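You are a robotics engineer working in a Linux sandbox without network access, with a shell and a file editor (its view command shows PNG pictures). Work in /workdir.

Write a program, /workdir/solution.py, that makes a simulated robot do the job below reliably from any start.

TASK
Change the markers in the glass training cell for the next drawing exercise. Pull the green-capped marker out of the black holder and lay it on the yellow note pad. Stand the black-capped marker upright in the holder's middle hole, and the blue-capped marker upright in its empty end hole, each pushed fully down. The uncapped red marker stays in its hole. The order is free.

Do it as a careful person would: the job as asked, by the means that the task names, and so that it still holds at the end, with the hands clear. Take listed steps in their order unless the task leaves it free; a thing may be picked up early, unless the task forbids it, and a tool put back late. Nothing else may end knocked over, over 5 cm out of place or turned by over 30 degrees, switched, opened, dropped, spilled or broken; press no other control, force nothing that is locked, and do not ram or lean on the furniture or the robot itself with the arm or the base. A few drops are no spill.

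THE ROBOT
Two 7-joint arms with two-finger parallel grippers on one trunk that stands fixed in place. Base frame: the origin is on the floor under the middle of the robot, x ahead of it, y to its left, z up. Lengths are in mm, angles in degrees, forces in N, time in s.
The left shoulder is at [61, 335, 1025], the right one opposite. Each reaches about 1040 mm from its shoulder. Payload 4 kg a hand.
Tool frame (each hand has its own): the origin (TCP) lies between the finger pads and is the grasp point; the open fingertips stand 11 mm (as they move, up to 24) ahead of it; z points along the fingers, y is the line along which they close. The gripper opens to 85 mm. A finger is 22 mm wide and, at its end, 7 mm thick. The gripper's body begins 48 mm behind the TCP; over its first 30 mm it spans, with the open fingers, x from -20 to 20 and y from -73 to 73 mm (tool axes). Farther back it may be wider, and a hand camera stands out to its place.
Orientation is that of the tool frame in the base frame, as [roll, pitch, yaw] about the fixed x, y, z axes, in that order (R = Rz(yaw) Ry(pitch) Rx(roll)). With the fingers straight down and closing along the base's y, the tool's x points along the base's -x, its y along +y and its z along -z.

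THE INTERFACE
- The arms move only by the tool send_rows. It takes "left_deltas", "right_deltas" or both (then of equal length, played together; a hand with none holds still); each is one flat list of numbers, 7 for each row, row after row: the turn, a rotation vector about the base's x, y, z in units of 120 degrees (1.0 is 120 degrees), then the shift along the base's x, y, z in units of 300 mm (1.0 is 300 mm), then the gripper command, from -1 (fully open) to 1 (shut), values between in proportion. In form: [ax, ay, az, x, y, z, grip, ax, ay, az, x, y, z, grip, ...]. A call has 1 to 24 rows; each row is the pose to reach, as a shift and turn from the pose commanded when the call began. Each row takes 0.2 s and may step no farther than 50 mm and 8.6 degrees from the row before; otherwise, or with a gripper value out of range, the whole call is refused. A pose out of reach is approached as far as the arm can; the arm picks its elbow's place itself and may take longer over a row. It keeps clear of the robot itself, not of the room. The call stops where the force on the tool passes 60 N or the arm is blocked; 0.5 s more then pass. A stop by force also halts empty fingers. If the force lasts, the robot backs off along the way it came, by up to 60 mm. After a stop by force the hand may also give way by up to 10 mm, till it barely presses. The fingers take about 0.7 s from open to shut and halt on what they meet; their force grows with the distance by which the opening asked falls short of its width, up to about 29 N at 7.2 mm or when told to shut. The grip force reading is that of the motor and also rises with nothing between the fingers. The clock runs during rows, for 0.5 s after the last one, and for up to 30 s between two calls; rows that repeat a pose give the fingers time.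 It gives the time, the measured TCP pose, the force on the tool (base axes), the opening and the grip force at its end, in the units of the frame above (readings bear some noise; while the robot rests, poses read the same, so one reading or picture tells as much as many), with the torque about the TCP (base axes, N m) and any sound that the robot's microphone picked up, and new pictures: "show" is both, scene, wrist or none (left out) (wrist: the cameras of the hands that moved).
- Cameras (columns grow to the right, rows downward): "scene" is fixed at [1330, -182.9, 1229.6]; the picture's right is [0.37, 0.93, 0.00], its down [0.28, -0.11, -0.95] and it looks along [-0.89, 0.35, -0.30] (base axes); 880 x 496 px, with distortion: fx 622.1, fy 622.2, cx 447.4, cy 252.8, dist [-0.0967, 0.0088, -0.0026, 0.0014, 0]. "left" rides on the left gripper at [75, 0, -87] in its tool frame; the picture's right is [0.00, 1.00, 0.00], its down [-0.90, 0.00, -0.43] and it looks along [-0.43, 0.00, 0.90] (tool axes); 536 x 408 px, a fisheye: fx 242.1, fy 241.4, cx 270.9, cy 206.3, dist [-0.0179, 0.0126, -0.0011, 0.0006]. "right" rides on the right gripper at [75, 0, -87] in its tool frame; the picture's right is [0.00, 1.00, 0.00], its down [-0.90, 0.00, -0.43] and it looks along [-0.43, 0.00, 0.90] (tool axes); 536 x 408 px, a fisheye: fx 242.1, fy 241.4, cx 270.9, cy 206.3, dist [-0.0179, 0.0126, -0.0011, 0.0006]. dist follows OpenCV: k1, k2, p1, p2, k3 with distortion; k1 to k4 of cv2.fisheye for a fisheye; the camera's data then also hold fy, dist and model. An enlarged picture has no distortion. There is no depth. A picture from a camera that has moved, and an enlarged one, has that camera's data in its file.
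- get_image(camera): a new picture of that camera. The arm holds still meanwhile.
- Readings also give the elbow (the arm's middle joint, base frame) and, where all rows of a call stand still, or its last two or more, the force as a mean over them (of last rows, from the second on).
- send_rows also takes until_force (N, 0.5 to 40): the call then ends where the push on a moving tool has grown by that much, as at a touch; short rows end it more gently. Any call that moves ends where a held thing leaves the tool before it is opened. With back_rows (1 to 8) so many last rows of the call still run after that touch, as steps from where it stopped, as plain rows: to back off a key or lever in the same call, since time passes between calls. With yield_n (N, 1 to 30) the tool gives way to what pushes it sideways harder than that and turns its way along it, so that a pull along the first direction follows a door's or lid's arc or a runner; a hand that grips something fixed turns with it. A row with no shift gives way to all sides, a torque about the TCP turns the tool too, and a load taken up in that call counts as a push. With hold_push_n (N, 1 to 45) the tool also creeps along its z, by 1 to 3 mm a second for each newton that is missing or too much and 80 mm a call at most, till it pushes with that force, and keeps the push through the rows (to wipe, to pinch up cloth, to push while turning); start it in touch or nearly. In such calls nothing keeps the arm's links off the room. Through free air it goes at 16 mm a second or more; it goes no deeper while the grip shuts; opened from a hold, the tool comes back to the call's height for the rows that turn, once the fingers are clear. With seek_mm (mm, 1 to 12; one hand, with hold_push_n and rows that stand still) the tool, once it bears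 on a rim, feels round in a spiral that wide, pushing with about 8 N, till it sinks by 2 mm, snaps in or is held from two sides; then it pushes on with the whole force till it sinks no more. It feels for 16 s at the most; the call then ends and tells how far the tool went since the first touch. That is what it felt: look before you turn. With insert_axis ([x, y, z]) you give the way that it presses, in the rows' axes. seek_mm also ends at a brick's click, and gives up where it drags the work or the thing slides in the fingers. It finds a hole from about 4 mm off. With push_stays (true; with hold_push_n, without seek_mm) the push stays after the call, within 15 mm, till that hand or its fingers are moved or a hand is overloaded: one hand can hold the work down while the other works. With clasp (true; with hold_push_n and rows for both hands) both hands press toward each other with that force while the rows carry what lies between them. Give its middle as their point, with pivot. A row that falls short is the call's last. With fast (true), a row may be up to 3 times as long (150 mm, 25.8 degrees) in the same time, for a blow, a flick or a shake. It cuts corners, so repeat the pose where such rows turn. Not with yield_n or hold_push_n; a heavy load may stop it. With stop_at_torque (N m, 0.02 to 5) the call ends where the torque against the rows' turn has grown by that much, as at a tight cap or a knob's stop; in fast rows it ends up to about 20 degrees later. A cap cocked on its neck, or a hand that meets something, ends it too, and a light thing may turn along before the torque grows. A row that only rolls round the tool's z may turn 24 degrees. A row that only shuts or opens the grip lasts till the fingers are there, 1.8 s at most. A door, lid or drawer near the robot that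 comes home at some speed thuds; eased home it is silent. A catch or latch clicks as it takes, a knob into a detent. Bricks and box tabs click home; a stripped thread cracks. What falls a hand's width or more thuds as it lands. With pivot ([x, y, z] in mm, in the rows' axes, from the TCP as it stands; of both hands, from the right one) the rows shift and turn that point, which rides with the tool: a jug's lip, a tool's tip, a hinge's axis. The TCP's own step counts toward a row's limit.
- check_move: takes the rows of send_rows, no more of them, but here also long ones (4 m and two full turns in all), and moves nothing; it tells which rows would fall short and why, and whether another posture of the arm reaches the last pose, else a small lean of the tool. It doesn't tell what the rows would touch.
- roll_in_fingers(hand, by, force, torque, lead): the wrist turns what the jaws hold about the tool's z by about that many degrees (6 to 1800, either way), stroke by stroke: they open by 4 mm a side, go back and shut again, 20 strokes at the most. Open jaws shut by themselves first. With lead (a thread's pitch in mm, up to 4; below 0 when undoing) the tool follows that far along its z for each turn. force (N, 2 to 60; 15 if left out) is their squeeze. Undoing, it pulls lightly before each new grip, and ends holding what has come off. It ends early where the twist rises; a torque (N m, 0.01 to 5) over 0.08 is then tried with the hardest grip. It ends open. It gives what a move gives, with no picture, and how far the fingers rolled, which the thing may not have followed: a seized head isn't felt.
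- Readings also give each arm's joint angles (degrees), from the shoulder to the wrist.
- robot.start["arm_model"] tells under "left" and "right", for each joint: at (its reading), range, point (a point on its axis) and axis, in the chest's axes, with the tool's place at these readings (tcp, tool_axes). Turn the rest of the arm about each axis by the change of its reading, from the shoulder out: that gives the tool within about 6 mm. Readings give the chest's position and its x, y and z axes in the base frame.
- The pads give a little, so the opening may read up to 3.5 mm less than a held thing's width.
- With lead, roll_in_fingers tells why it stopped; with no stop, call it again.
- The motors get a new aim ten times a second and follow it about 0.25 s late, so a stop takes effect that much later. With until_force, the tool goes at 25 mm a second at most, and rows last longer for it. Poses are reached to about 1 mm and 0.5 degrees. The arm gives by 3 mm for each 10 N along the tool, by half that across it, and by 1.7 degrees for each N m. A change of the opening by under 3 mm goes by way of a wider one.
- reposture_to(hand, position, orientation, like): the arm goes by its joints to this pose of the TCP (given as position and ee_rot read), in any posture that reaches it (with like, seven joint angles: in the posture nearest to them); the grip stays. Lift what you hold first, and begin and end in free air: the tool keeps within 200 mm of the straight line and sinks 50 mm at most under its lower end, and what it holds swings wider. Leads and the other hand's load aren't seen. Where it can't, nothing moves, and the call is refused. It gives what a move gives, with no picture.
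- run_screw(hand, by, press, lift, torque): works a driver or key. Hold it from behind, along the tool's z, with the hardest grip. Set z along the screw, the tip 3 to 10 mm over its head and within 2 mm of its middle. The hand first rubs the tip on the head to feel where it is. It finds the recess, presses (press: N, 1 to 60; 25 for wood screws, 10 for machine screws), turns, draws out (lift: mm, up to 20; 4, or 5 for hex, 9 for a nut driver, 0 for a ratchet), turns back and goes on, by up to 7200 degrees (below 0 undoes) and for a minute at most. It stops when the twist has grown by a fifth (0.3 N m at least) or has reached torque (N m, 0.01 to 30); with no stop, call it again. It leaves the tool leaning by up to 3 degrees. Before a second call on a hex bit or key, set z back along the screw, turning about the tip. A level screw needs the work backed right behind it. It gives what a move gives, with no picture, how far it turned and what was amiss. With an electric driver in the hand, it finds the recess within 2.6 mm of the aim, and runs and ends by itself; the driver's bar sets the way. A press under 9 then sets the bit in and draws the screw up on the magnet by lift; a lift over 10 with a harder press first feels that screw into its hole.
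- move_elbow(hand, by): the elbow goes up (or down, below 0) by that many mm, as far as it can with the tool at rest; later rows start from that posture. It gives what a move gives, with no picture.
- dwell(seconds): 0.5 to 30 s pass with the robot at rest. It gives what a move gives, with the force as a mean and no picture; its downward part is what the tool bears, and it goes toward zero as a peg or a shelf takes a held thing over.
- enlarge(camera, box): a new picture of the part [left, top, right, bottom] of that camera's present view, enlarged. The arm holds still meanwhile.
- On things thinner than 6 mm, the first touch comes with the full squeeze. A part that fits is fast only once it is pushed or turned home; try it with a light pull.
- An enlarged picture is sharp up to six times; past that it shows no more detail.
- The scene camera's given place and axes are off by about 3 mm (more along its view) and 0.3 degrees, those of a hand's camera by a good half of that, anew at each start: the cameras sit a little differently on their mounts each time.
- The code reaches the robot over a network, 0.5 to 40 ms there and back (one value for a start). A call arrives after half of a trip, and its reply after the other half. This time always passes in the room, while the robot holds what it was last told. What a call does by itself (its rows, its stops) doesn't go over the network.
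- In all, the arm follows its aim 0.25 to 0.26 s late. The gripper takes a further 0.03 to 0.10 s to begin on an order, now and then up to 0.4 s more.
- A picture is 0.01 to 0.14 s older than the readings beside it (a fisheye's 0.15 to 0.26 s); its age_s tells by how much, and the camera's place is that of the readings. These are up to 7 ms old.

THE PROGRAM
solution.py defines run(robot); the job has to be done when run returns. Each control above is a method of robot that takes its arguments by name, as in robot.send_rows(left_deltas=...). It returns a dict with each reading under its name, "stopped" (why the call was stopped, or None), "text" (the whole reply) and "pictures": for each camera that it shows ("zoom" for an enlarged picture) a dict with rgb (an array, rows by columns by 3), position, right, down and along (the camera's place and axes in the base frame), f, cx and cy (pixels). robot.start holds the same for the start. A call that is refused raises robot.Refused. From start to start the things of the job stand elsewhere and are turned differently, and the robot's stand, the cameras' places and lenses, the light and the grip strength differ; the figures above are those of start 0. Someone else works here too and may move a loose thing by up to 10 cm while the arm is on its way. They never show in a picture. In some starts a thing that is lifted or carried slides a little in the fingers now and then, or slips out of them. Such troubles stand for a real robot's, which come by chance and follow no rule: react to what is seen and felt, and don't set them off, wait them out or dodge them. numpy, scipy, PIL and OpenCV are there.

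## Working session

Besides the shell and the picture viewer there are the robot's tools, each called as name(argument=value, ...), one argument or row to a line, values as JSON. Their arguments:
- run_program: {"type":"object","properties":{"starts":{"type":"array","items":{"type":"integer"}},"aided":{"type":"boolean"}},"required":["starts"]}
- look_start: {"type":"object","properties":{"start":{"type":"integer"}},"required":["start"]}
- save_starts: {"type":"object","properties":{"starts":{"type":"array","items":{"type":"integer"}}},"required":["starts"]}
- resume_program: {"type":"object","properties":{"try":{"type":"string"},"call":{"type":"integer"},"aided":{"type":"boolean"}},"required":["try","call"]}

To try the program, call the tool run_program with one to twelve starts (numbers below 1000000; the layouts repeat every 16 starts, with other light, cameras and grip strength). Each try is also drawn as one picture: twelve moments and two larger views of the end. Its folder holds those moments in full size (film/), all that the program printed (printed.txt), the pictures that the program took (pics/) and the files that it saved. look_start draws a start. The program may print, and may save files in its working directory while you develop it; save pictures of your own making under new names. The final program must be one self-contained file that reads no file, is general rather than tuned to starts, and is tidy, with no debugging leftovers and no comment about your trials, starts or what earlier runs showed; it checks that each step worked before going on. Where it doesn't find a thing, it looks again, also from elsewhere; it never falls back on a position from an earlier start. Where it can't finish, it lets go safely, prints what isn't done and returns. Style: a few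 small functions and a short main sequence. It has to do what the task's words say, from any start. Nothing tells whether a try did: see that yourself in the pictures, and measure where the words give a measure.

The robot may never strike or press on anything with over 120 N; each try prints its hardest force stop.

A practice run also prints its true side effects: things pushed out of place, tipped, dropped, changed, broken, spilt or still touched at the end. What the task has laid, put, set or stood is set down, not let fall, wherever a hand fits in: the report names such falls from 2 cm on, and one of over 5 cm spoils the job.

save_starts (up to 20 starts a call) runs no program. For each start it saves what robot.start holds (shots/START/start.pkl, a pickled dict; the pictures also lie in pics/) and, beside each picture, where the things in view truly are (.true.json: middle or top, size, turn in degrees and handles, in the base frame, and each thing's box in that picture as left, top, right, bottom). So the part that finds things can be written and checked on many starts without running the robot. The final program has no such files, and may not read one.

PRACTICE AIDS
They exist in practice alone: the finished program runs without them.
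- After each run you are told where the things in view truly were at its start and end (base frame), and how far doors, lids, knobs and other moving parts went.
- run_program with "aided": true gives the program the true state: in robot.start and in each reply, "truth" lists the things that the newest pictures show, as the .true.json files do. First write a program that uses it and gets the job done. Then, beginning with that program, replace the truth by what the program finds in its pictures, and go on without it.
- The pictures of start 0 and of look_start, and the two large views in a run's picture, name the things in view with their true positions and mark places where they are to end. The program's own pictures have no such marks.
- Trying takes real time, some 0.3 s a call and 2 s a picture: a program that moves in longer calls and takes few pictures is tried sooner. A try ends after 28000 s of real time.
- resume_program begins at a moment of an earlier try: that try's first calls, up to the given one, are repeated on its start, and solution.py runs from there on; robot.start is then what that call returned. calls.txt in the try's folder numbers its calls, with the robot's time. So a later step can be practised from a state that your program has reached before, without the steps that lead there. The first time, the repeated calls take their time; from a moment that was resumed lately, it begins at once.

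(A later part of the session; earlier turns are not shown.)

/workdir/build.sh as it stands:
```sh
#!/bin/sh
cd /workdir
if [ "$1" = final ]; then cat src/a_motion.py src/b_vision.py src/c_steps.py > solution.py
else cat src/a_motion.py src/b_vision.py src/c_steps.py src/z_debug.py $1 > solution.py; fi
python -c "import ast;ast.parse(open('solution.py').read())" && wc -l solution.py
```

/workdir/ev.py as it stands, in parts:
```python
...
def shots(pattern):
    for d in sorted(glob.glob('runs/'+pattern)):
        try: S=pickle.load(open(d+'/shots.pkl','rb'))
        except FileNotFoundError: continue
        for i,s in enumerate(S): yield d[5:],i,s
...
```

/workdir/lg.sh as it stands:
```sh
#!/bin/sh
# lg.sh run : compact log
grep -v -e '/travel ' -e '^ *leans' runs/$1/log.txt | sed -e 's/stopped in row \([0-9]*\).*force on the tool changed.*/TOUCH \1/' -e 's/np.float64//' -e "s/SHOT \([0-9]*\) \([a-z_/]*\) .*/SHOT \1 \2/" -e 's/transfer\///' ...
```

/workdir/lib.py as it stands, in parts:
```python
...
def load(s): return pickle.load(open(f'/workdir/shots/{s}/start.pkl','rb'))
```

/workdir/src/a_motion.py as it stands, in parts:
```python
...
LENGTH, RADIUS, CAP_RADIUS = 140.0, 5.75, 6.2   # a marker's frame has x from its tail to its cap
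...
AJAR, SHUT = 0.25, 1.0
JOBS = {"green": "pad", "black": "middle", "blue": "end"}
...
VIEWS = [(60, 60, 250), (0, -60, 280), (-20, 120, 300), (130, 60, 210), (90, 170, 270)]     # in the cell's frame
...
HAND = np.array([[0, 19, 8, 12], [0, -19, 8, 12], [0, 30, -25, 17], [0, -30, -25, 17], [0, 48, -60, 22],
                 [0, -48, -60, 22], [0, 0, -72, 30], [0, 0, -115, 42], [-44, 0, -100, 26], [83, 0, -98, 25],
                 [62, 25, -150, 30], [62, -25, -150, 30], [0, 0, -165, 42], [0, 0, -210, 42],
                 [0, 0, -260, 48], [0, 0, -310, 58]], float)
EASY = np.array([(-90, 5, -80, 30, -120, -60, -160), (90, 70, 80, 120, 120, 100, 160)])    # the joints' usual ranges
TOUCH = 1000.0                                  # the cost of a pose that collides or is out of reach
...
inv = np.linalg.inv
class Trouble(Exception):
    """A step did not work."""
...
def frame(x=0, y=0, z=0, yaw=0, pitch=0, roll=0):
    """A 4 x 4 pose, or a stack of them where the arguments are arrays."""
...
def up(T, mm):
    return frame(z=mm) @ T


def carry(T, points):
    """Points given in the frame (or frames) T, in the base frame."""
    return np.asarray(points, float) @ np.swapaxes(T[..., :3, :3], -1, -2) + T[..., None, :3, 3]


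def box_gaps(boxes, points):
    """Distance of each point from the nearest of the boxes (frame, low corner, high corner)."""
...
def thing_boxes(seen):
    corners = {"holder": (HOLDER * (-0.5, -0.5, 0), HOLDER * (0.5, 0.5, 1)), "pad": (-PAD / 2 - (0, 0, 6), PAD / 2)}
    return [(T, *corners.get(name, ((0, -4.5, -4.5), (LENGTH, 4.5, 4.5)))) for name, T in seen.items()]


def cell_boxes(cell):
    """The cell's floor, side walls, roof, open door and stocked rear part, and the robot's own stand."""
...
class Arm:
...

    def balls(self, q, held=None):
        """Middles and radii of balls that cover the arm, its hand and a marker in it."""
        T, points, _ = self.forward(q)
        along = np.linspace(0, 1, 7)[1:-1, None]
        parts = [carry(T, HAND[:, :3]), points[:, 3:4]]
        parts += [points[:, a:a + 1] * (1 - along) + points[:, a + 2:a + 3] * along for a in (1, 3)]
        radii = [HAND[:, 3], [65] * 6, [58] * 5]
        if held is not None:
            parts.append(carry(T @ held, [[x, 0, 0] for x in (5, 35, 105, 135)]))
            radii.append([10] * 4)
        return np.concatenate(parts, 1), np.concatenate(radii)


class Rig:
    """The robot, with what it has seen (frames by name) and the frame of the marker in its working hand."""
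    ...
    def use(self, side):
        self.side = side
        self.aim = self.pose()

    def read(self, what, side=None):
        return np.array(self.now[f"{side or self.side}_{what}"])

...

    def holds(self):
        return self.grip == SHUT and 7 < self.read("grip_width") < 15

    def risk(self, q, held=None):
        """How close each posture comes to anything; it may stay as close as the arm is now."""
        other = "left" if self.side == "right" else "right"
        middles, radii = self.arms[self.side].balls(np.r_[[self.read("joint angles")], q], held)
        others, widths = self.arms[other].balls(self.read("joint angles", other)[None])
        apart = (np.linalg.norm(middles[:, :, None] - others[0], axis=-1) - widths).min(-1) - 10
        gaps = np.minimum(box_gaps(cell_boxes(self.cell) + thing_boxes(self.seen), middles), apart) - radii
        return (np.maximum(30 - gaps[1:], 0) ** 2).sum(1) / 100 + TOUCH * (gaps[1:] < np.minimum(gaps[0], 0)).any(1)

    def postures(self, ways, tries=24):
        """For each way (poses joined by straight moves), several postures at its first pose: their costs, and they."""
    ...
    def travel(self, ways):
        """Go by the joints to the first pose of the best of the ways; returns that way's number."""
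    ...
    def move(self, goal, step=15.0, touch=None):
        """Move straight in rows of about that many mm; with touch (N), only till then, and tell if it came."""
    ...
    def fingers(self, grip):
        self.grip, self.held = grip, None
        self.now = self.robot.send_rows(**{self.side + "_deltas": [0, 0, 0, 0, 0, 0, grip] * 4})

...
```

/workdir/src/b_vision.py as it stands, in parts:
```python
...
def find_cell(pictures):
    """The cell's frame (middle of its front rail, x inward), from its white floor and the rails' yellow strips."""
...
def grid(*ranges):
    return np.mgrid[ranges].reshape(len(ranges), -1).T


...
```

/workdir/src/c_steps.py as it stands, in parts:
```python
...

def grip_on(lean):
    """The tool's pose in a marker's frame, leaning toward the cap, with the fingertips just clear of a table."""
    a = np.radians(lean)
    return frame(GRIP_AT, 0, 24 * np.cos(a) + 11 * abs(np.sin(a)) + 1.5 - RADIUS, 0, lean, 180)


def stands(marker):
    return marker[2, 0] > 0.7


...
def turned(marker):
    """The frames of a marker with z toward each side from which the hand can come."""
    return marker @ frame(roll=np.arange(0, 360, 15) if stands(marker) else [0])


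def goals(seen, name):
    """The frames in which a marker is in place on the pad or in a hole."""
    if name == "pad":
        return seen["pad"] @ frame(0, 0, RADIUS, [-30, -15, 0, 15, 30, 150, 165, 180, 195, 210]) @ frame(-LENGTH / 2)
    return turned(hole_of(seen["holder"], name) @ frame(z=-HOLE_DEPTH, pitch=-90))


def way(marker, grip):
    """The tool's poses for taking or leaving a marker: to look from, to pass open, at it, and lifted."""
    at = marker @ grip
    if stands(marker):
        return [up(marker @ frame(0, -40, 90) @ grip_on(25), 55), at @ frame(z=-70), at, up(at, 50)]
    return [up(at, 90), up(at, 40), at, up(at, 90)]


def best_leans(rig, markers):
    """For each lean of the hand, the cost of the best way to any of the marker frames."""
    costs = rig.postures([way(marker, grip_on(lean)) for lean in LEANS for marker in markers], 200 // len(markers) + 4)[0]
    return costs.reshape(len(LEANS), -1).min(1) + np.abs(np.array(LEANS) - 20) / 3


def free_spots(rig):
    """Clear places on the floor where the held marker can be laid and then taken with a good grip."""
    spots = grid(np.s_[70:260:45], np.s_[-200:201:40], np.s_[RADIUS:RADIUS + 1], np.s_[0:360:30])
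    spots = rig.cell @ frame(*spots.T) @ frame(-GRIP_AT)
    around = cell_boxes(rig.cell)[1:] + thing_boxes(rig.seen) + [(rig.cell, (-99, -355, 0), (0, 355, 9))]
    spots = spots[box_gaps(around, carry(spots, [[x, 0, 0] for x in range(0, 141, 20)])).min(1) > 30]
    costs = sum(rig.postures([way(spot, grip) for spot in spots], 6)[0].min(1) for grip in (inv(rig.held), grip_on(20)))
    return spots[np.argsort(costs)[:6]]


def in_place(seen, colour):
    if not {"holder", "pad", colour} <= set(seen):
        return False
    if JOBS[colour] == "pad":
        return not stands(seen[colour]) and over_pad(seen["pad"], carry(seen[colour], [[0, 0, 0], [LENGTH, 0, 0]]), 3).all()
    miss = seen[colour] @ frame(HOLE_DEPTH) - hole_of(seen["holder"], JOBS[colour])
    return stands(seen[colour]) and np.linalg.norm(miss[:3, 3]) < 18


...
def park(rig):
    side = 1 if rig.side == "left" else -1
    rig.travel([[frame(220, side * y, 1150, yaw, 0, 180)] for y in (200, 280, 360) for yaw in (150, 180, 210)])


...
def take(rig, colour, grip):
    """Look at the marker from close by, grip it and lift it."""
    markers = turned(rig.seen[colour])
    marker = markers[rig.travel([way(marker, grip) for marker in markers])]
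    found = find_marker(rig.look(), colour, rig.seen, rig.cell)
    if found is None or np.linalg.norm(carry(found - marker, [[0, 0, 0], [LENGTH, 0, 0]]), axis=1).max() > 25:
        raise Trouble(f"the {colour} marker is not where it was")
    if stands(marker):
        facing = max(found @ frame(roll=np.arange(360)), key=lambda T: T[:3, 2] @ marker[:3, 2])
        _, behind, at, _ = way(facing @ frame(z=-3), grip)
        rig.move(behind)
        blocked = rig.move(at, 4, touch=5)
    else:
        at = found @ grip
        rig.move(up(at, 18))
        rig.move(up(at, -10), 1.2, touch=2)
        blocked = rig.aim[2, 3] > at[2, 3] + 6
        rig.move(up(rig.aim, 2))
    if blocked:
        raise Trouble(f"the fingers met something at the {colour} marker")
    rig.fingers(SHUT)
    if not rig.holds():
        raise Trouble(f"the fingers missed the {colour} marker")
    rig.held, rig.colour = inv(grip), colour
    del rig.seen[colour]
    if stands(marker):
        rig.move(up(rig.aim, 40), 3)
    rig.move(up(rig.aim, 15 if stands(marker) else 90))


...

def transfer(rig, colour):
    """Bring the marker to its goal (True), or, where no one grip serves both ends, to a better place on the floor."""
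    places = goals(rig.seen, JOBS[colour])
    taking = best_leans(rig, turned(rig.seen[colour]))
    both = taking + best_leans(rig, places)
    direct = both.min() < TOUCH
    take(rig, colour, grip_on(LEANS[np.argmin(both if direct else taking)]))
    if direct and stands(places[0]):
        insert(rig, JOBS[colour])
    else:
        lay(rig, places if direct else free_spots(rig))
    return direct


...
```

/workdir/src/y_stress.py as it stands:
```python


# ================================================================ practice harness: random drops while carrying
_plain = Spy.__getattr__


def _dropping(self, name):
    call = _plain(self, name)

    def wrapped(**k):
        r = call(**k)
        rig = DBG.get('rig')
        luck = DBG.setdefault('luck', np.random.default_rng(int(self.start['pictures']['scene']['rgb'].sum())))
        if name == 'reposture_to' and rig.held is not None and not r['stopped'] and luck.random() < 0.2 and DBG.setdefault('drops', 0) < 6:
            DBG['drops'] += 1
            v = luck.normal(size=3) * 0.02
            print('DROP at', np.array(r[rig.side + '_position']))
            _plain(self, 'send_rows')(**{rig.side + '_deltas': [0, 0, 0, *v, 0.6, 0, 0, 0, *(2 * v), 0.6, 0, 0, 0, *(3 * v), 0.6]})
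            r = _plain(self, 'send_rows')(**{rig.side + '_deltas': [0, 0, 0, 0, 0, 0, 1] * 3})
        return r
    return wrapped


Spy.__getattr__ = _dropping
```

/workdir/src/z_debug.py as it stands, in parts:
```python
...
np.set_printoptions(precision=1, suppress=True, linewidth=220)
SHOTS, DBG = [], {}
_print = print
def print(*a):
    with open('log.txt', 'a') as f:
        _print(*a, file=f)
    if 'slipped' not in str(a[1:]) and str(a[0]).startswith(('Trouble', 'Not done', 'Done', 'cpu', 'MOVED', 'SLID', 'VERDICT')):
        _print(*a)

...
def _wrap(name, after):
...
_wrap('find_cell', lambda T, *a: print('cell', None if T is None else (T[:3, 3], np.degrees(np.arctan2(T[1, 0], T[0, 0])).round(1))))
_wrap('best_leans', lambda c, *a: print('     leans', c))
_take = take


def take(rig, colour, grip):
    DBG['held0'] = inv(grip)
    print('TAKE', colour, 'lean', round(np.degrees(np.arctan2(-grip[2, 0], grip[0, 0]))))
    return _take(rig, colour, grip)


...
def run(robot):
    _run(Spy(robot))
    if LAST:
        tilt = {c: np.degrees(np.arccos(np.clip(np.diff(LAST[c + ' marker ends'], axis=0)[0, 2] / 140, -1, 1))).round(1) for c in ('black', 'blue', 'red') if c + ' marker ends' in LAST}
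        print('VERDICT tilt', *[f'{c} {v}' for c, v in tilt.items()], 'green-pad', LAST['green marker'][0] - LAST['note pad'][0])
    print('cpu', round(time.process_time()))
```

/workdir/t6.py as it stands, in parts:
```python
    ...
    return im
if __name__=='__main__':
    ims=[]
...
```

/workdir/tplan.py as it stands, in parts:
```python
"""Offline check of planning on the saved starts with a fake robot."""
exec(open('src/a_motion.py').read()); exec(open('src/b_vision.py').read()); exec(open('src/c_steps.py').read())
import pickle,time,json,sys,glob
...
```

View /workdir/pics/a.png

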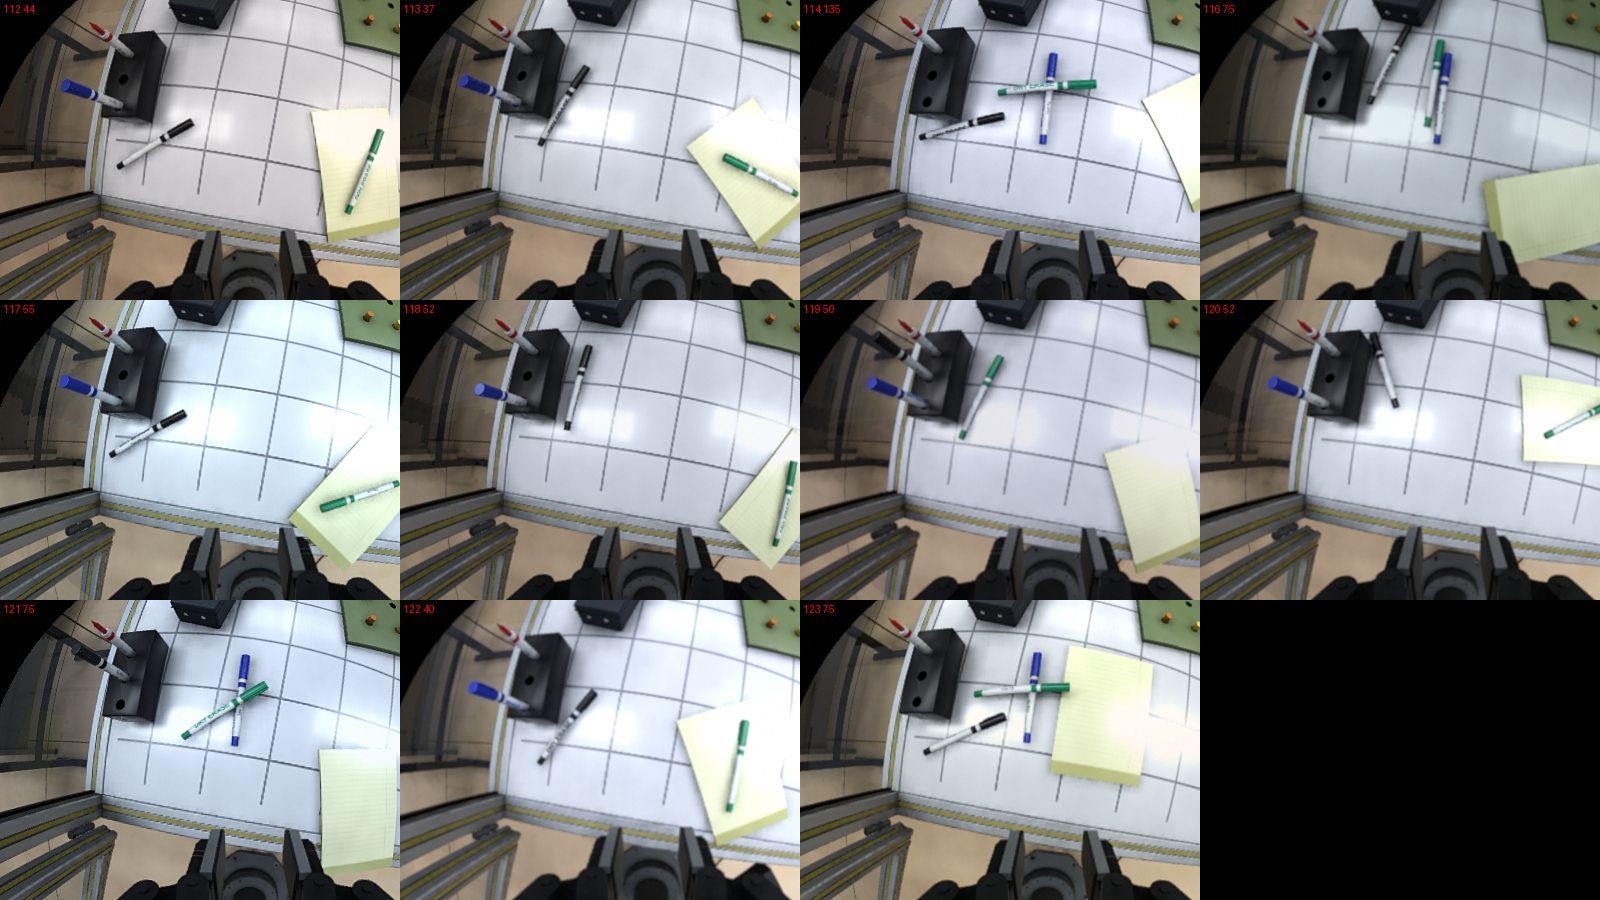

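```bash
cd /workdir; sh lg.sh 013_start117 | grep -v -e "survey" -e "pad score" -e "holder score" -e "lying bl" | cut -c1-175 | head -72; ls runs/013_start117
```

```text
cell (array([565.,  75., 845.]), (-1.5))
#5 t9 fingers p[ 368.7  274.5 1205.4] F[ 0.5  0.  -1.1] w31.7    
     standing green score 0.78 [ 740.5  328.6  877.   740.   336.  1016.8] ERR [ 1.5 -2.4  0.   1.   5.  -0.2] 
TAKE green lean 20
#23 SHOT 2 take/take/look
     standing green score 0.86 [ 736.9  330.   877.   739.   335.3 1016.9] ERR [-2.1 -1.   0.   0.   4.3 -0.1] 
#24 t46 take/take/move p[676.4 275.2 975.7] F[ 0.6  0.5 -0.1] w31.7    
#25 t50 take/take/move p[724.4 320.1 950.6] F[-0.3 -0.5  0. ] w31.7    
#26 t51 take/take/fingers p[724.4 320.  950.6] F[ 0.2 -0.2  0.2] w10.8    
#27 t55 take/take/move p[724.  319.8 989.6] F[0.4 0.2 0.3] w10.8  inhand [-0.8 -0.7  0.6 -1.   0.2  6.1]  
#28 t56 take/take/move p[ 724.7  319.4 1004.7] F[ 0.8 -0.9  0.6] w10.8  inhand [-0.9  0.9  1.6 -1.   0.1  5.5]  
DROP at [654.7 -36.9 969.3]
Trouble: the marker slipped out of the fingers
#36 t69 let_go/fingers p[654.4 -47.4 973.9] F[0.1 1.5 0. ] w32.1    
#37 t72 let_go/move p[ 655.2  -47.6 1029.3] F[-0.1  0.  -0.7] w32.1    
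Trouble: the arm fell short: None
#38 t73 let_go/fingers p[ 655.2  -47.6 1028.8] F[ 0.  -1.1 -0.2] w32.1    
     lying green score 0.85 [ 690.1 -100.2  857.2  627.3   24.9  857.2] ERR [ 4.   2.5 -0.6  0.8  1.  -3.1] 
TAKE green lean 20
#54 SHOT 5 take/take/look
     lying green score 0.94 [ 685.2 -102.3  857.2  623.8   23.6  857.2] ERR [-0.9  0.4 -0.6 -2.7 -0.4 -3.1] 
#55 t102 take/take/move p[654.  -37.7 898.3] F[ 0.2 -0.6 -0.4] w32.1    
#56 t107 take/take/move p[654.2 -37.5 878.5] F[0.2 0.2 1.2] w32.1   TOUCH 19
#57 t108 take/take/move p[654.2 -37.4 881. ] F[0.1 0.1 0.4] w32.1    
#58 t109 take/take/fingers p[654.2 -37.5 881.5] F[ 0.  -1.3  0.7] w10.4    
#59 t112 take/take/move p[654.2 -38.4 968.1] F[ 1.3 -0.1  0.2] w0.0  inhand [  1.3   0.7 -88.1   1.3   1.6 -85.8] stopped in row 7 (left hand): the held thing left the tool; t
Trouble: the marker slipped out of the fingers
#60 t113 let_go/fingers p[654.2 -38.3 968.2] F[-0.8 -0.7  0.5] w32.1    
#61 t116 let_go/move p[ 654.2  -37.7 1023.9] F[-0.3 -0.9  1.5] w32.1    
#62 t117 let_go/fingers p[ 654.2  -37.9 1023.2] F[-0.3 -0.7  0.9] w32.1    
     lying green score 0.85 [ 687.4 -100.5  857.2  623.6   24.2  857.2] ERR [ 2.9  1.6 -0.6  1.7  1.  -3.1] 
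TAKE green lean 20
#78 SHOT 8 take/take/look
     lying green score 0.94 [ 681.6 -102.5  857.2  620.2   23.3  857.2] ERR [-2.9 -0.4 -0.6 -1.7  0.2 -3.1] 
#79 t146 take/take/move p[649.3 -38.1 896.2] F[-0.7 -0.3  0.2] w32.1    
#80 t151 take/take/move p[649.8 -37.7 878.9] F[-1.2  0.2  0.8] w32.1   TOUCH 19
#81 t151 take/take/move p[650.3 -37.8 881. ] F[ 0.2 -0.2 -0.4] w32.1    
#82 t153 take/take/fingers p[650.3 -37.8 881. ] F[-0.2  0.4 -0.7] w10.2    
#83 t155 take/take/move p[649.5 -37.3 970.9] F[ 0.6 -0.2 -1.3] w10.2  inhand [-0.2  0.  -0.9 -0.3  0.7  1.4]  
DROP at [654.3 -36.5 968.4]
Trouble: the marker slipped out of the fingers
#88 t161 let_go/fingers p[637.9  -5.7 990.4] F[-1.   0.3 -0.3] w32.2    
#89 t164 let_go/move p[ 637.7   -6.  1046.4] F[-0.4  0.5  0.6] w32.2    
Trouble: the arm fell short: None
#90 t165 let_go/fingers p[ 637.7   -6.1 1045.9] F[-0.3  0.5 -0.1] w32.2    
     lying green score 0.86 [ 688.2 -100.   857.2  626.3   25.6  857.2] ERR [ 3.1  1.7 -0.6  0.8  0.7 -3.1] 
TAKE green lean 20
#105 SHOT 11 take/take/look
     lying green score 0.94 [ 683.2 -101.5  857.2  623.4   25.1  857.2] ERR [-1.9  0.2 -0.6 -2.1  0.1 -3.1] 
#106 t193 take/take/move p[652.2 -36.3 898.3] F[ 0.1 -0.8 -0.4] w32.2    
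#107 t197 take/take/move p[652.4 -36.6 878.9] F[-0.8  0.1  0.4] w32.2   TOUCH 18
#108 t198 take/take/move p[652.3 -36.7 881.2] F[ 0.3  0.4 -0.1] w32.2    
#109 t199 take/take/fingers p[652.2 -36.7 881.1] F[-0.3 -0.3 -0.1] w10.1    
#110 t201 take/take/move p[650.7 -36.  970.9] F[ 0.1  1.3 -0.4] w10.1  inhand [-0.9 -0.1 -2.9 -0.9 -0.6 -0.6]  
#113 t205 lay/move p[653.7 -33.7 896.7] F[1.4 0.5 0.3] w10.1  inhand [-1.1 -1.  -4.  -1.2  0.6  1. ]  
#114 t208 lay/move p[654.2 -33.9 882.9] F[ 0.4 -0.1  1.4] w10.1  inhand [-0.7  0.4 -3.  -0.7 -0.1 -0.5] TOUCH 14
#115 t209 lay/release/fingers p[654.2 -34.  882.9] F[-0.2 -0.2 -0.5] w32.0    
#116 t212 lay/release/move p[654.4 -34.  972.6] F[-0.2  0.2 -0.7] w32.0    
     lying green score 0.86 [689.  -97.7 857.2 626.7  27.7 857.2] ERR [ 3.9  2.  -0.6  1.2  0.7 -3.1] 
TAKE black lean 20
#131 SHOT 14 take/take/look
#132 t243 take/take/move p[671.1 296.7 890.2] F[-0.5 -0.3 -0.2] w32.0    
#133 t248 take/take/move p[671.9 298.8 870.6] F[-1.  -0.2  0.4] w32.0   TOUCH 19
#134 t249 take/take/move p[672.1 298.6 872.9] F[ 0.   0.1 -0.4] w32.0    
#135 t250 take/take/fingers p[672.1 298.6 872.9] F[ 0.2 -0.2  0. ] w10.0    
#136 t252 take/take/move p[671.6 298.7 961.7] F[-0.2 -0.6 -0.9] w10.0  inhand [-0.7  0.9 -0.8 -0.7 -0.3  1.7]  
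DROP at [691.2 271.3 977.1]
Trouble: the marker slipped out of the fingers
#142 t263 let_go/fingers p[674.4 292.4 977.4] F[ 0.2 -0.5  0.3] w31.9    
#143 t266 let_go/move p[ 675.2  291.5 1032.8] F[-0.3  0.1  0.5] w31.9    
Trouble: the arm fell short: None
#144 t267 let_go/fingers p[ 675.1  291.7 1032.4] F[ 0.3  0.  -0.7] w31.9    
calls.txt
film
film.png
log.txt
pics
printed.txt
shots.pkl
solution.py
```

```bash
cd /workdir; cp -r src old/src_013; python - <<'E'
s=open('src/c_steps.py').read()
a=s.index('def grip_on'); b=s.index('def stands')
s=s[:a]+'''def grip_on(lean, along=GRIP_AT, yaw=0):
    """The tool's pose in a marker's frame, leaning toward its camera, with the fingertips just clear of a table."""
    a = np.radians(lean)
    return frame(along, 0, 24 * np.cos(a) + 11 * np.abs(np.sin(a)) + 1.5 - RADIUS, yaw, lean, 180)


'''+s[b:]
a=s.index('def best_leans'); b=s.index('def free_spots')
s=s[:a]+'''def best_grip(rig, choices, *ends):
    """Of the grips (lean, along, yaw), the best that reaches a marker frame of each of the ends; None if none does."""
    grips, cost = grip_on(*choices.T), np.abs(choices - (20, GRIP_AT, 0)) @ (0.33, 0.3, 0.1)
    for markers in ends:
        ways = [way(marker, grip) for grip in grips for marker in markers]
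        cost += rig.postures(ways, 1600 // len(ways) + 4)[0].reshape(len(grips), -1).min(1)
    return grips[cost.argmin()] if cost.min() < TOUCH else None


'''+s[b:]
a=s.index('    places = goals(rig.seen, JOBS[colour])\n    taking'); b=s.index('    if direct and stands')
s=s[:a]+'''    markers, places = turned(rig.seen[colour]), goals(rig.seen, JOBS[colour])
    grip = best_grip(rig, MIDDLE_GRIPS, markers, places)
    direct = grip is not None
    if not direct and (grip := best_grip(rig, ALL_GRIPS, markers)) is None:
        raise Trouble(f"no grip on the {colour} marker is clear")
    take(rig, colour, grip)
'''+s[b:]
s=s.replace("at[2, 3] + 6","at[2, 3] + 10")
open('src/c_steps.py','w').write(s)
s=open('src/a_motion.py').read()
old=[l for l in s.split('\n') if l.startswith('LEANS')][0]
s=s.replace(old,'''MIDDLE_GRIPS = np.array([(lean, GRIP_AT, 0) for lean in (-45, -30, -15, 0, 10, 20, 30, 40)])
ALL_GRIPS = np.array([(lean, along, yaw) for lean in (-60, -45, -30, -15, 0, 20, 40)
                      for along in (8, 25, 48, GRIP_AT, 95, 115, 132) for yaw in (0, 180)])''')
open('src/a_motion.py','w').write(s)
s=open('src/z_debug.py').read()
s=s.replace("_wrap('best_leans', lambda c, *a: print('     leans', c))\n","")
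s=s.replace("print('TAKE', colour, 'lean', round(np.degrees(np.arctan2(-grip[2, 0], grip[0, 0]))))","print('TAKE', colour, round(np.degrees(np.arcsin(-grip[2, 0]))), f\"@{grip[0, 3]:.0f}{'r' if grip[1, 1] > 0 else ''}\")")
a=s.index("    if 'slipped' not in"); b=s.index("_SKIP")
s=s[:a]+'''    if str(a[0]).startswith('Trouble'):
        TROUBLES[str(a[1])[:60]] += 1
    elif str(a[0]).startswith(('Not done', 'Done', 'cpu', 'MOVED', 'SLID', 'VERDICT')):
        _print(*a)

'''+s[b:]
s=s.replace("SHOTS, DBG = [], {}","import collections\nSHOTS, DBG, TROUBLES = [], {}, collections.Counter()")
s=s.replace("print('cpu', round(time.process_time()))","print('cpu', round(time.process_time()), dict(TROUBLES))")
open('src/z_debug.py','w').write(s)
s=open('src/y_stress.py').read()
s=s.replace("            r = _plain(self, 'send_rows')(**{rig.side + '_deltas': [0, 0, 0, 0, 0, 0, 1] * 3})","            r = _plain(self, 'send_rows')(**{rig.side + '_deltas': [0, 0, 0, 0, 0, 0, 1] * 3})\n            r['stopped'] = 'harness'")
open('src/y_stress.py','w').write(s)
E
cat tplan.py | head -30; ls shots/0
```

```text
"""Offline check of planning on the saved starts with a fake robot."""
exec(open('src/a_motion.py').read()); exec(open('src/b_vision.py').read()); exec(open('src/c_steps.py').read())
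import pickle,time,json,sys,glob
np.set_printoptions(precision=0,suppress=True,linewidth=200)
class Fake:
    Refused=KeyError
    def __init__(s,start): s.start=start; s.now=dict(start)
    def reposture_to(s,hand,position,orientation,like):
        s.now=dict(s.now); s.now[hand+'_position']=position; s.now[hand+'_ee_rot']=orientation; s.now[hand+'_joint angles']=like; s.now['stopped']=None; return s.now
for n in map(int,sys.argv[1:]):
    st=pickle.load(open(f'shots/{n}/start.pkl','rb'))
    tr={}
    for f in glob.glob(f'shots/{n}/**/*.true.json',recursive=True):
        j=json.load(open(f)); j=j if isinstance(j,list) else j.get('things',j)
        for t in j: tr[t['name']]=t
    cell=find_cell(st['pictures'].values()); rig=Rig(Fake(st),cell)
    idle, working = sorted(rig.arms, key=lambda side: -np.linalg.norm(rig.arms[side].point[1] - carry(cell, [[150, 150, 0]])))
    rig.use(idle); park(rig); rig.use(working)
    C=cell@inv(frame(567.5,26.5,FLOOR,-1.5))
    H=C@frame(789,282,845,.6)
    rig.seen={'holder':H}
    rig.seen.update(red=goals(rig.seen,'red')[0],green=goals(rig.seen,'end')[0],black=C@frame(672,255,FLOOR+RADIUS,-107.8)@frame(-66),blue=C@frame(766,122,FLOOR+RADIUS,2)@frame(-66))
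    p=tr.get('note pad'); rig.seen['pad']=frame(*p['centre'][:2],FLOOR+7,p['yaw']+90) if p else C@frame(695,-78,FLOOR+7,20)
    print(n,working,cell[:3,3],p and (p['centre'],p['yaw'],p.get('size')))
    print('  views',rig.postures([[cell@frame(*v,0,-15,180)] for v in VIEWS],60)[0])
    for c in JOBS:
        t=time.time()
        rig.held=None; rig.travel([[rig.cell @ frame(*VIEWS[0], yaw, -15, 180)] for yaw in (0, -10)])
        places=goals(rig.seen,JOBS[c]); a=best_leans(rig,turned(rig.seen[c])); b=best_leans(rig,places)
        print('  ',c,a.clip(0,999),b.clip(0,999),round(time.time()-t,1))
pics
start.pkl
```

```bash
cd /workdir; cat > e17.py <<'E'
"""Stuck cases of a stress run, replanned offline."""
from ev import *
class Fake:
    Refused=KeyError
    def __init__(s,start): s.start=start; s.now=dict(start)
    def reposture_to(s,hand,position,orientation,like):
        s.now=dict(s.now); s.now[hand+'_position']=position; s.now[hand+'_ee_rot']=orientation; s.now[hand+'_joint angles']=like; s.now['stopped']=None; return s.now
def make(n,cell=None):
    st=pickle.load(open(f'shots/{n%16}/start.pkl','rb'))
    cell=find_cell(st['pictures'].values()) if cell is None else cell
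    rig=Rig(Fake(st),cell)
    idle, working = sorted(rig.arms, key=lambda side: -np.linalg.norm(rig.arms[side].point[1] - carry(cell, [[150, 150, 0]])))
    rig.use(idle); park(rig); rig.use(working)
    rig.travel([[rig.cell @ frame(*VIEWS[0], yaw, -15, 180)] for yaw in (0, -10)])
    return rig
def name(g): return None if g is None else f"{np.degrees(np.arcsin(-g[2,0])):.0f}@{g[0,3]:.0f}{'r' if g[1,1]>0 else ''}"
if __name__=='__main__':
  for n,cs in {112:'black',113:'black',114:'green black blue',116:'green black blue',117:'black',118:'black',119:'green',120:'black',121:'green blue',122:'black',123:'green black blue'}.items():
    S=pickle.load(open(f'runs/013_start{n}/shots.pkl','rb'))[-1]
    rig=make(n,S['cell']); rig.seen=S['seen']
    for c in cs.split():
        t=time.time(); print(n,c,name(best_grip(rig,ALL_GRIPS,turned(rig.seen[c]))),round(time.time()-t,1),flush=True)
E
python e17.py
```

```text
112 black -0@132 0.8
113 black None 0.7
114 green -15@48 0.8
114 black -0@132 0.8
114 blue -15@48 0.9
116 green -30@132 0.9
116 black None 0.7
116 blue -0@8 0.7
117 black -0@132 0.7
118 black None 0.7
119 green None 0.7
120 black -15@8 0.7
121 green -15@48 0.8
121 blue -15@25 0.8
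122 black 20@132 0.8
123 green None 0.7
123 black -0@95 0.7
123 blue -15@48 0.7
```

```bash
cd /workdir; cat > e18.py <<'E'
from e17 import *
for n,c in [(113,'black'),(116,'black'),(118,'black'),(119,'green'),(123,'green')]:
    S=pickle.load(open(f'runs/013_start{n}/shots.pkl','rb'))[-1]
    rig=make(n,S['cell']); rig.seen=S['seen']; m=rig.seen[c]
    print(n,c,'ends in holder frame',carry(inv(rig.seen['holder'])@m,[[0,0,0],[140,0,0]]).ravel())
    G=grip_on(*ALL_GRIPS.T); boxes=cell_boxes(rig.cell)+thing_boxes(rig.seen); names=['floor','wallL','wallR','roof','door','rear','stand','mast']+list(rig.seen)
    P=np.array([carry(np.array(way(m,g)),HAND[:,:3]) for g in G])
    gaps=np.array([box_gaps([b],P)-HAND[:,3] for b in boxes])
    gaps[0,...,:2]=99; gaps[names.index(c),...,:2]=99
    worst=gaps.min((0,2,3))
    for i in np.argsort(-worst)[:5]:
        b,w,k=np.unravel_index(gaps[:,i].argmin(),gaps[:,i].shape)
        print('   ',ALL_GRIPS[i],round(worst[i],1),names[b],'pose',w,'ball',k,'cost',rig.postures([way(m,G[i])],100)[0].min().round())
E
python e18.py
```

```text
113 black ends in holder frame [-108.   -18.3    5.8   21.5  -71.4    5.8]
    [ 20. 132.   0.] -3.2 holder pose 2 ball 3 cost 5083.0
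    [-30. 132. 180.] -3.5 holder pose 2 ball 4 cost 6201.0
    [-15. 132. 180.] -4.0 holder pose 2 ball 2 cost 6136.0
    [-15.   8. 180.] -5.3 blue pose 2 ball 7 cost 4172.0
    [  0. 132.   0.] -6.4 holder pose 2 ball 3 cost 6188.0
116 black ends in holder frame [-37.6 -49.1   5.8  98.6 -81.6   5.8]
    [  0. 115.   0.] 5.5 holder pose 2 ball 3 cost 5053.0
    [  0. 115. 180.] 2.9 red pose 2 ball 10 cost 5072.0
    [-15. 132.   0.] 2.9 rear pose 1 ball 1 cost 5049.0
    [ 20. 132. 180.] 2.2 rear pose 1 ball 0 cost 6215.0
    [-15. 115. 180.] 1.7 rear pose 2 ball 4 cost 7624.0
118 black ends in holder frame [-80.7 -50.3   5.8  58.9 -59.8   5.8]
    [-15.   8.   0.] -8.1 holder pose 1 ball 1 cost 2086.0
    [-60.  25.   0.] -8.5 holder pose 1 ball 1 cost 2081.0
    [ 20.   8. 180.] -8.6 holder pose 1 ball 0 cost 2072.0
    [-30.   8.   0.] -9.4 holder pose 1 ball 1 cost 2068.0
    [-60.   8.   0.] -9.7 holder pose 1 ball 1 cost 2057.0
119 green ends in holder frame [-88.8 -40.1   5.8  46.7 -75.1   5.8]
    [-30. 132. 180.] 0.2 holder pose 2 ball 2 cost 8528.0
    [ 20. 132.   0.] -0.8 holder pose 2 ball 3 cost 6122.0
    [-15. 132. 180.] -1.3 holder pose 2 ball 2 cost 6123.0
    [  0. 132. 180.] -3.0 holder pose 2 ball 2 cost 6119.0
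    [  0. 132.   0.] -3.0 holder pose 2 ball 3 cost 6084.0
123 green ends in holder frame [ -23.7  -60.1    5.8    6.3 -196.9    5.8]
    [-30.   8. 180.] 17.5 black pose 2 ball 1 cost 5077.0
    [20.  8.  0.] 17.0 black pose 2 ball 0 cost 5079.0
    [-15.   8. 180.] 16.6 black pose 2 ball 1 cost 5073.0
    [-45.   8. 180.] 16.3 holder pose 1 ball 0 cost 5174.0
    [0. 8. 0.] 14.3 holder pose 2 ball 5 cost 6369.0
```

```bash
cd /workdir; python - <<'E'
s=open('src/c_steps.py').read()
a=s.index('def free_spots'); b=s.index('def in_place')
s=s[:a]+'''def room_around(rig, markers):
    """How far points along each of the marker frames are from the things and from the cell's sides."""
    around = cell_boxes(rig.cell)[1:] + thing_boxes(rig.seen) + [(rig.cell, (-99, -355, 0), (0, 355, 9))]
    return box_gaps(around, carry(markers, [[x, 0, 0] for x in range(0, 141, 20)]))


def free_spots(rig):
    """Clear places on the floor where the held marker can be laid and then taken with a good grip."""
    spots = grid(np.s_[70:260:45], np.s_[-200:201:40], np.s_[RADIUS:RADIUS + 1], np.s_[0:360:30])
    spots = rig.cell @ frame(*spots.T) @ frame(-GRIP_AT)
    spots = spots[room_around(rig, spots).min(1) > 30]
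    costs = sum(rig.postures([way(spot, grip) for spot in spots], 6)[0].min(1) for grip in (inv(rig.held), grip_on(20)))
    return spots[np.argsort(costs)[:6]]


def best_stroke(rig, marker):
    """The ways of the shut hand for the stroke that gains the marker most room and reach, and if it is on top."""
    lean, toward, spin = grid(np.s_[15:41:25], np.s_[0:360:30], np.s_[0:360:45]).T
    hands = frame(0, 0, 4, toward, lean) @ frame(yaw=spin, roll=180) @ frame(z=-24)
    ends = marker @ frame(*STROKES[:, 2:].T)
    room, far = room_around(rig, ends), np.linalg.norm((ends @ frame(GRIP_AT))[:, :3, 3] - rig.shoulder(), axis=1)
    for x, y, dx, dy in STROKES[np.argsort(far / 3 - room.clip(0, 90).mean(1) + 100 * (room.min(1) < 3))]:
        starts, stops = marker @ frame(x, y) @ hands, marker @ frame(x + dx, y + dy) @ hands
        ways = np.stack([up(starts, 90), starts, stops, up(stops, 90)], 1)
        costs = rig.postures(ways, 8)[0].min(1)
        if costs.min() < TOUCH:
            return ways[np.argsort(costs)[:6]], y == 0
    raise Trouble("the marker is out of the hand's reach")


'''+s[b:]
s=s.replace('''def transfer(rig, colour):''','''def nudge(rig, colour):
    """Draw a marker that no grip reaches toward open floor, with the shut fingertips on top of it or behind it."""
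    rig.fingers(SHUT)
    ways, on_top = best_stroke(rig, rig.seen.pop(colour))
    _, start, stop, _ = ways[rig.travel(ways)]
    rig.move(up(start, 25))
    rig.move(up(start, -14), 1.2, touch=2)
    rig.move(up(rig.aim, -1.5 if on_top else 2))
    rig.move(stop @ inv(start) @ rig.aim, 4, touch=8)
    rig.move(up(rig.aim, 90), 8)
    rig.fingers(AJAR)


def transfer(rig, colour):''')
s=s.replace('''    if not direct and (grip := best_grip(rig, ALL_GRIPS, markers)) is None:
        raise Trouble(f"no grip on the {colour} marker is clear")
''','''    if not direct and (grip := best_grip(rig, ALL_GRIPS, markers)) is None:
        if stands(markers[0]):
            raise Trouble(f"no grip on the {colour} marker is clear")
        nudge(rig, colour)
        return False
''')
s=s.replace("key=lambda side: -np.linalg.norm(rig.arms[side].point[1] - carry(cell, [[150, 150, 0]])))","key=lambda side: -np.linalg.norm(rig.shoulder(side) - carry(cell, [[150, 150, 0]])))")
open('src/c_steps.py','w').write(s)
s=open('src/a_motion.py').read()
s=s.replace('''PECKS = ''','''# Strokes (x, y, shift in x, shift in y) in a lying marker's frame: lengthwise on top of it, or across from beside it.
STROKES = np.array([(x, 0, 60 * s, 0) for x in (20, 70, 120) for s in (-1, 1)] + [(70, -28 * s, 0, 70 * s) for s in (-1, 1)])
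PECKS = ''')
s=s.replace('''EASY = np''','''FIST = HAND - np.sign(HAND) * (0, 14, 0, 0) * (HAND[:, :1] == 0)      # the same with the fingers shut
EASY = np''')
s=s.replace('''    def balls(self, q, held=None):''','''    def balls(self, q, hand=HAND, held=None):''')
s=s.replace("carry(T, HAND[:, :3])","carry(T, hand[:, :3])").replace("radii = [HAND[:, 3]","radii = [hand[:, 3]")
s=s.replace('''        middles, radii = self.arms[self.side].balls(np.r_[[self.read("joint angles")], q], held)''','''        hand = FIST if self.grip == SHUT and self.held is None else HAND
        middles, radii = self.arms[self.side].balls(np.r_[[self.read("joint angles")], q], hand, held)''')
s=s.replace('''    def holds(self):''','''    def shoulder(self, side=None):
        return self.arms[side or self.side].point[1]

    def holds(self):''')
open('src/a_motion.py','w').write(s)
s=open('src/z_debug.py').read()
s=s.replace("_take = take\n","_wrap('best_stroke', lambda out, rig, marker: print('STROKE', 'top' if out[1] else 'beside', 'tip', (inv(marker) @ out[0][0][1] @ frame(z=24))[:2, 3], 'shift', (out[0][0][2] - out[0][0][1])[:2, 3], 'axis', out[0][0][1][:3, 2] * 100))\n_take = take\n")
open('src/z_debug.py','w').write(s)
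E
cat > e19.py <<'E'
from e17 import *
for n,c in [(113,'black'),(116,'black'),(118,'black'),(119,'green'),(123,'green')]:
    S=pickle.load(open(f'runs/013_start{n}/shots.pkl','rb'))[-1]
    rig=make(n,S['cell']); rig.seen=dict(S['seen'])
    for k in range(3):
        m=rig.seen.pop(c); rig.grip=SHUT; t=time.time()
        try: ways,top=best_stroke(rig,m)
        except Trouble as e: print(n,e); break
        w=ways[0]; rig.grip=AJAR
        rig.seen[c]=w[2]@inv(w[1])@m
        g=best_grip(rig,ALL_GRIPS,turned(rig.seen[c]))
        print(n,c,top,(inv(m)@w[1]@frame(z=24))[:2,3],(w[2]-w[1])[:2,3],'axis',w[1][:3,2]*100,'x',w[1][:3,0]*100,round(time.time()-t,1),'then',name(g))
        if g is not None: break
E
python e19.py
```

```text
113 black True [20.  0.] [-55.6  22.6] axis [ 24.2  59.5 -76.6] x [85.9 23.5 45.5] 1.9 then None
113 black False [70. 28.] [-26.4 -64.8] axis [ 50.7  39.4 -76.6] x [ 86.2 -22.6  45.5] 1.4 then -0@72
116 black True [20. -0.] [-58.2  14.7] axis [ 44.8  46.1 -76.6] x [53.4 54.9 64.3] 1.4 then -15@8
118 black True [20.  0.] [-59.9   3.4] axis [ 14.2  21.6 -96.6] x [ 21.6 -95.9 -18.3] 2.2 then -15@25
119 green True [20.  0.] [-57.9  15.7] axis [ 16.9  62.  -76.6] x [-20.1 -73.9 -64.3] 2.2 then -0@25r
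123 green False [ 70. -28.] [68.6 13.9] axis [ 63.   12.8 -76.6] x [-39.  -80.1 -45.5] 1.6 then None
123 green False [70. 28.] [-68.6 -13.9] axis [ 63.   12.8 -76.6] x [75.1 15.2 64.3] 1.6 then None
123 green False [ 70. -28.] [68.6 13.9] axis [ 24.5  -8.2 -96.6] x [ 91.6 -30.7  25.9] 1.6 then None
```

```bash
cd /workdir; sed -i 's|np.argsort(far / 3 - room|np.argsort(0.7 * far - room|' src/c_steps.py; python e19.py | cut -c1-150; ./build.sh src/y_stress.py; cat > sm.sh <<'E'
#!/bin/sh
# sm.sh run-prefix : one line for each start
for d in runs/$1*; do echo "== ${d#runs/}: $(grep -e ^DROP -e ^TAKE -e '^Trouble' -e ^STROKE -e '^Done' -e '^Not done' $d/log.txt | sed -e 's/Trouble: the marker slipped.*/slip/' -e 's/^DROP.*/D/' -e 's/Trouble: no clear way for the arm/NCW/' -e 's/TAKE //' -e 's/STROKE \([a-z]*\) .*/NUDGE-\1/' -e 's/Trouble: /!/' | tr '\n' ';' | sed 's/D;slip/D/g' | cut -c1-600)"; done
E
chmod +x sm.sh
```

```text
113 black True [20.  0.] [-55.6  22.6] axis [ 24.2  59.5 -76.6] x [85.9 23.5 45.5] 2.4 then None
113 black False [70. 28.] [-26.4 -64.8] axis [ 50.7  39.4 -76.6] x [ 86.2 -22.6  45.5] 1.6 then -0@72
116 black True [20. -0.] [-58.2  14.7] axis [ 44.8  46.1 -76.6] x [53.4 54.9 64.3] 1.3 then -15@8
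118 black True [20.  0.] [-59.9   3.4] axis [ 14.2  21.6 -96.6] x [ 21.6 -95.9 -18.3] 1.3 then -15@25
119 green True [20. -0.] [-57.9  15.7] axis [ 45.6  45.3 -76.6] x [54.4 54.  64.3] 1.8 then -0@25r
123 green False [ 70. -28.] [68.6 13.9] axis [ 63.   12.8 -76.6] x [-39.  -80.1 -45.5] 1.3 then None
123 green False [70. 28.] [-68.6 -13.9] axis [ 63.   12.8 -76.6] x [75.1 15.2 64.3] 1.4 then None
123 green False [ 70. -28.] [68.6 13.9] axis [ 63.   12.8 -76.6] x [-39.  -80.1 -45.5] 1.4 then None
891 solution.py
```

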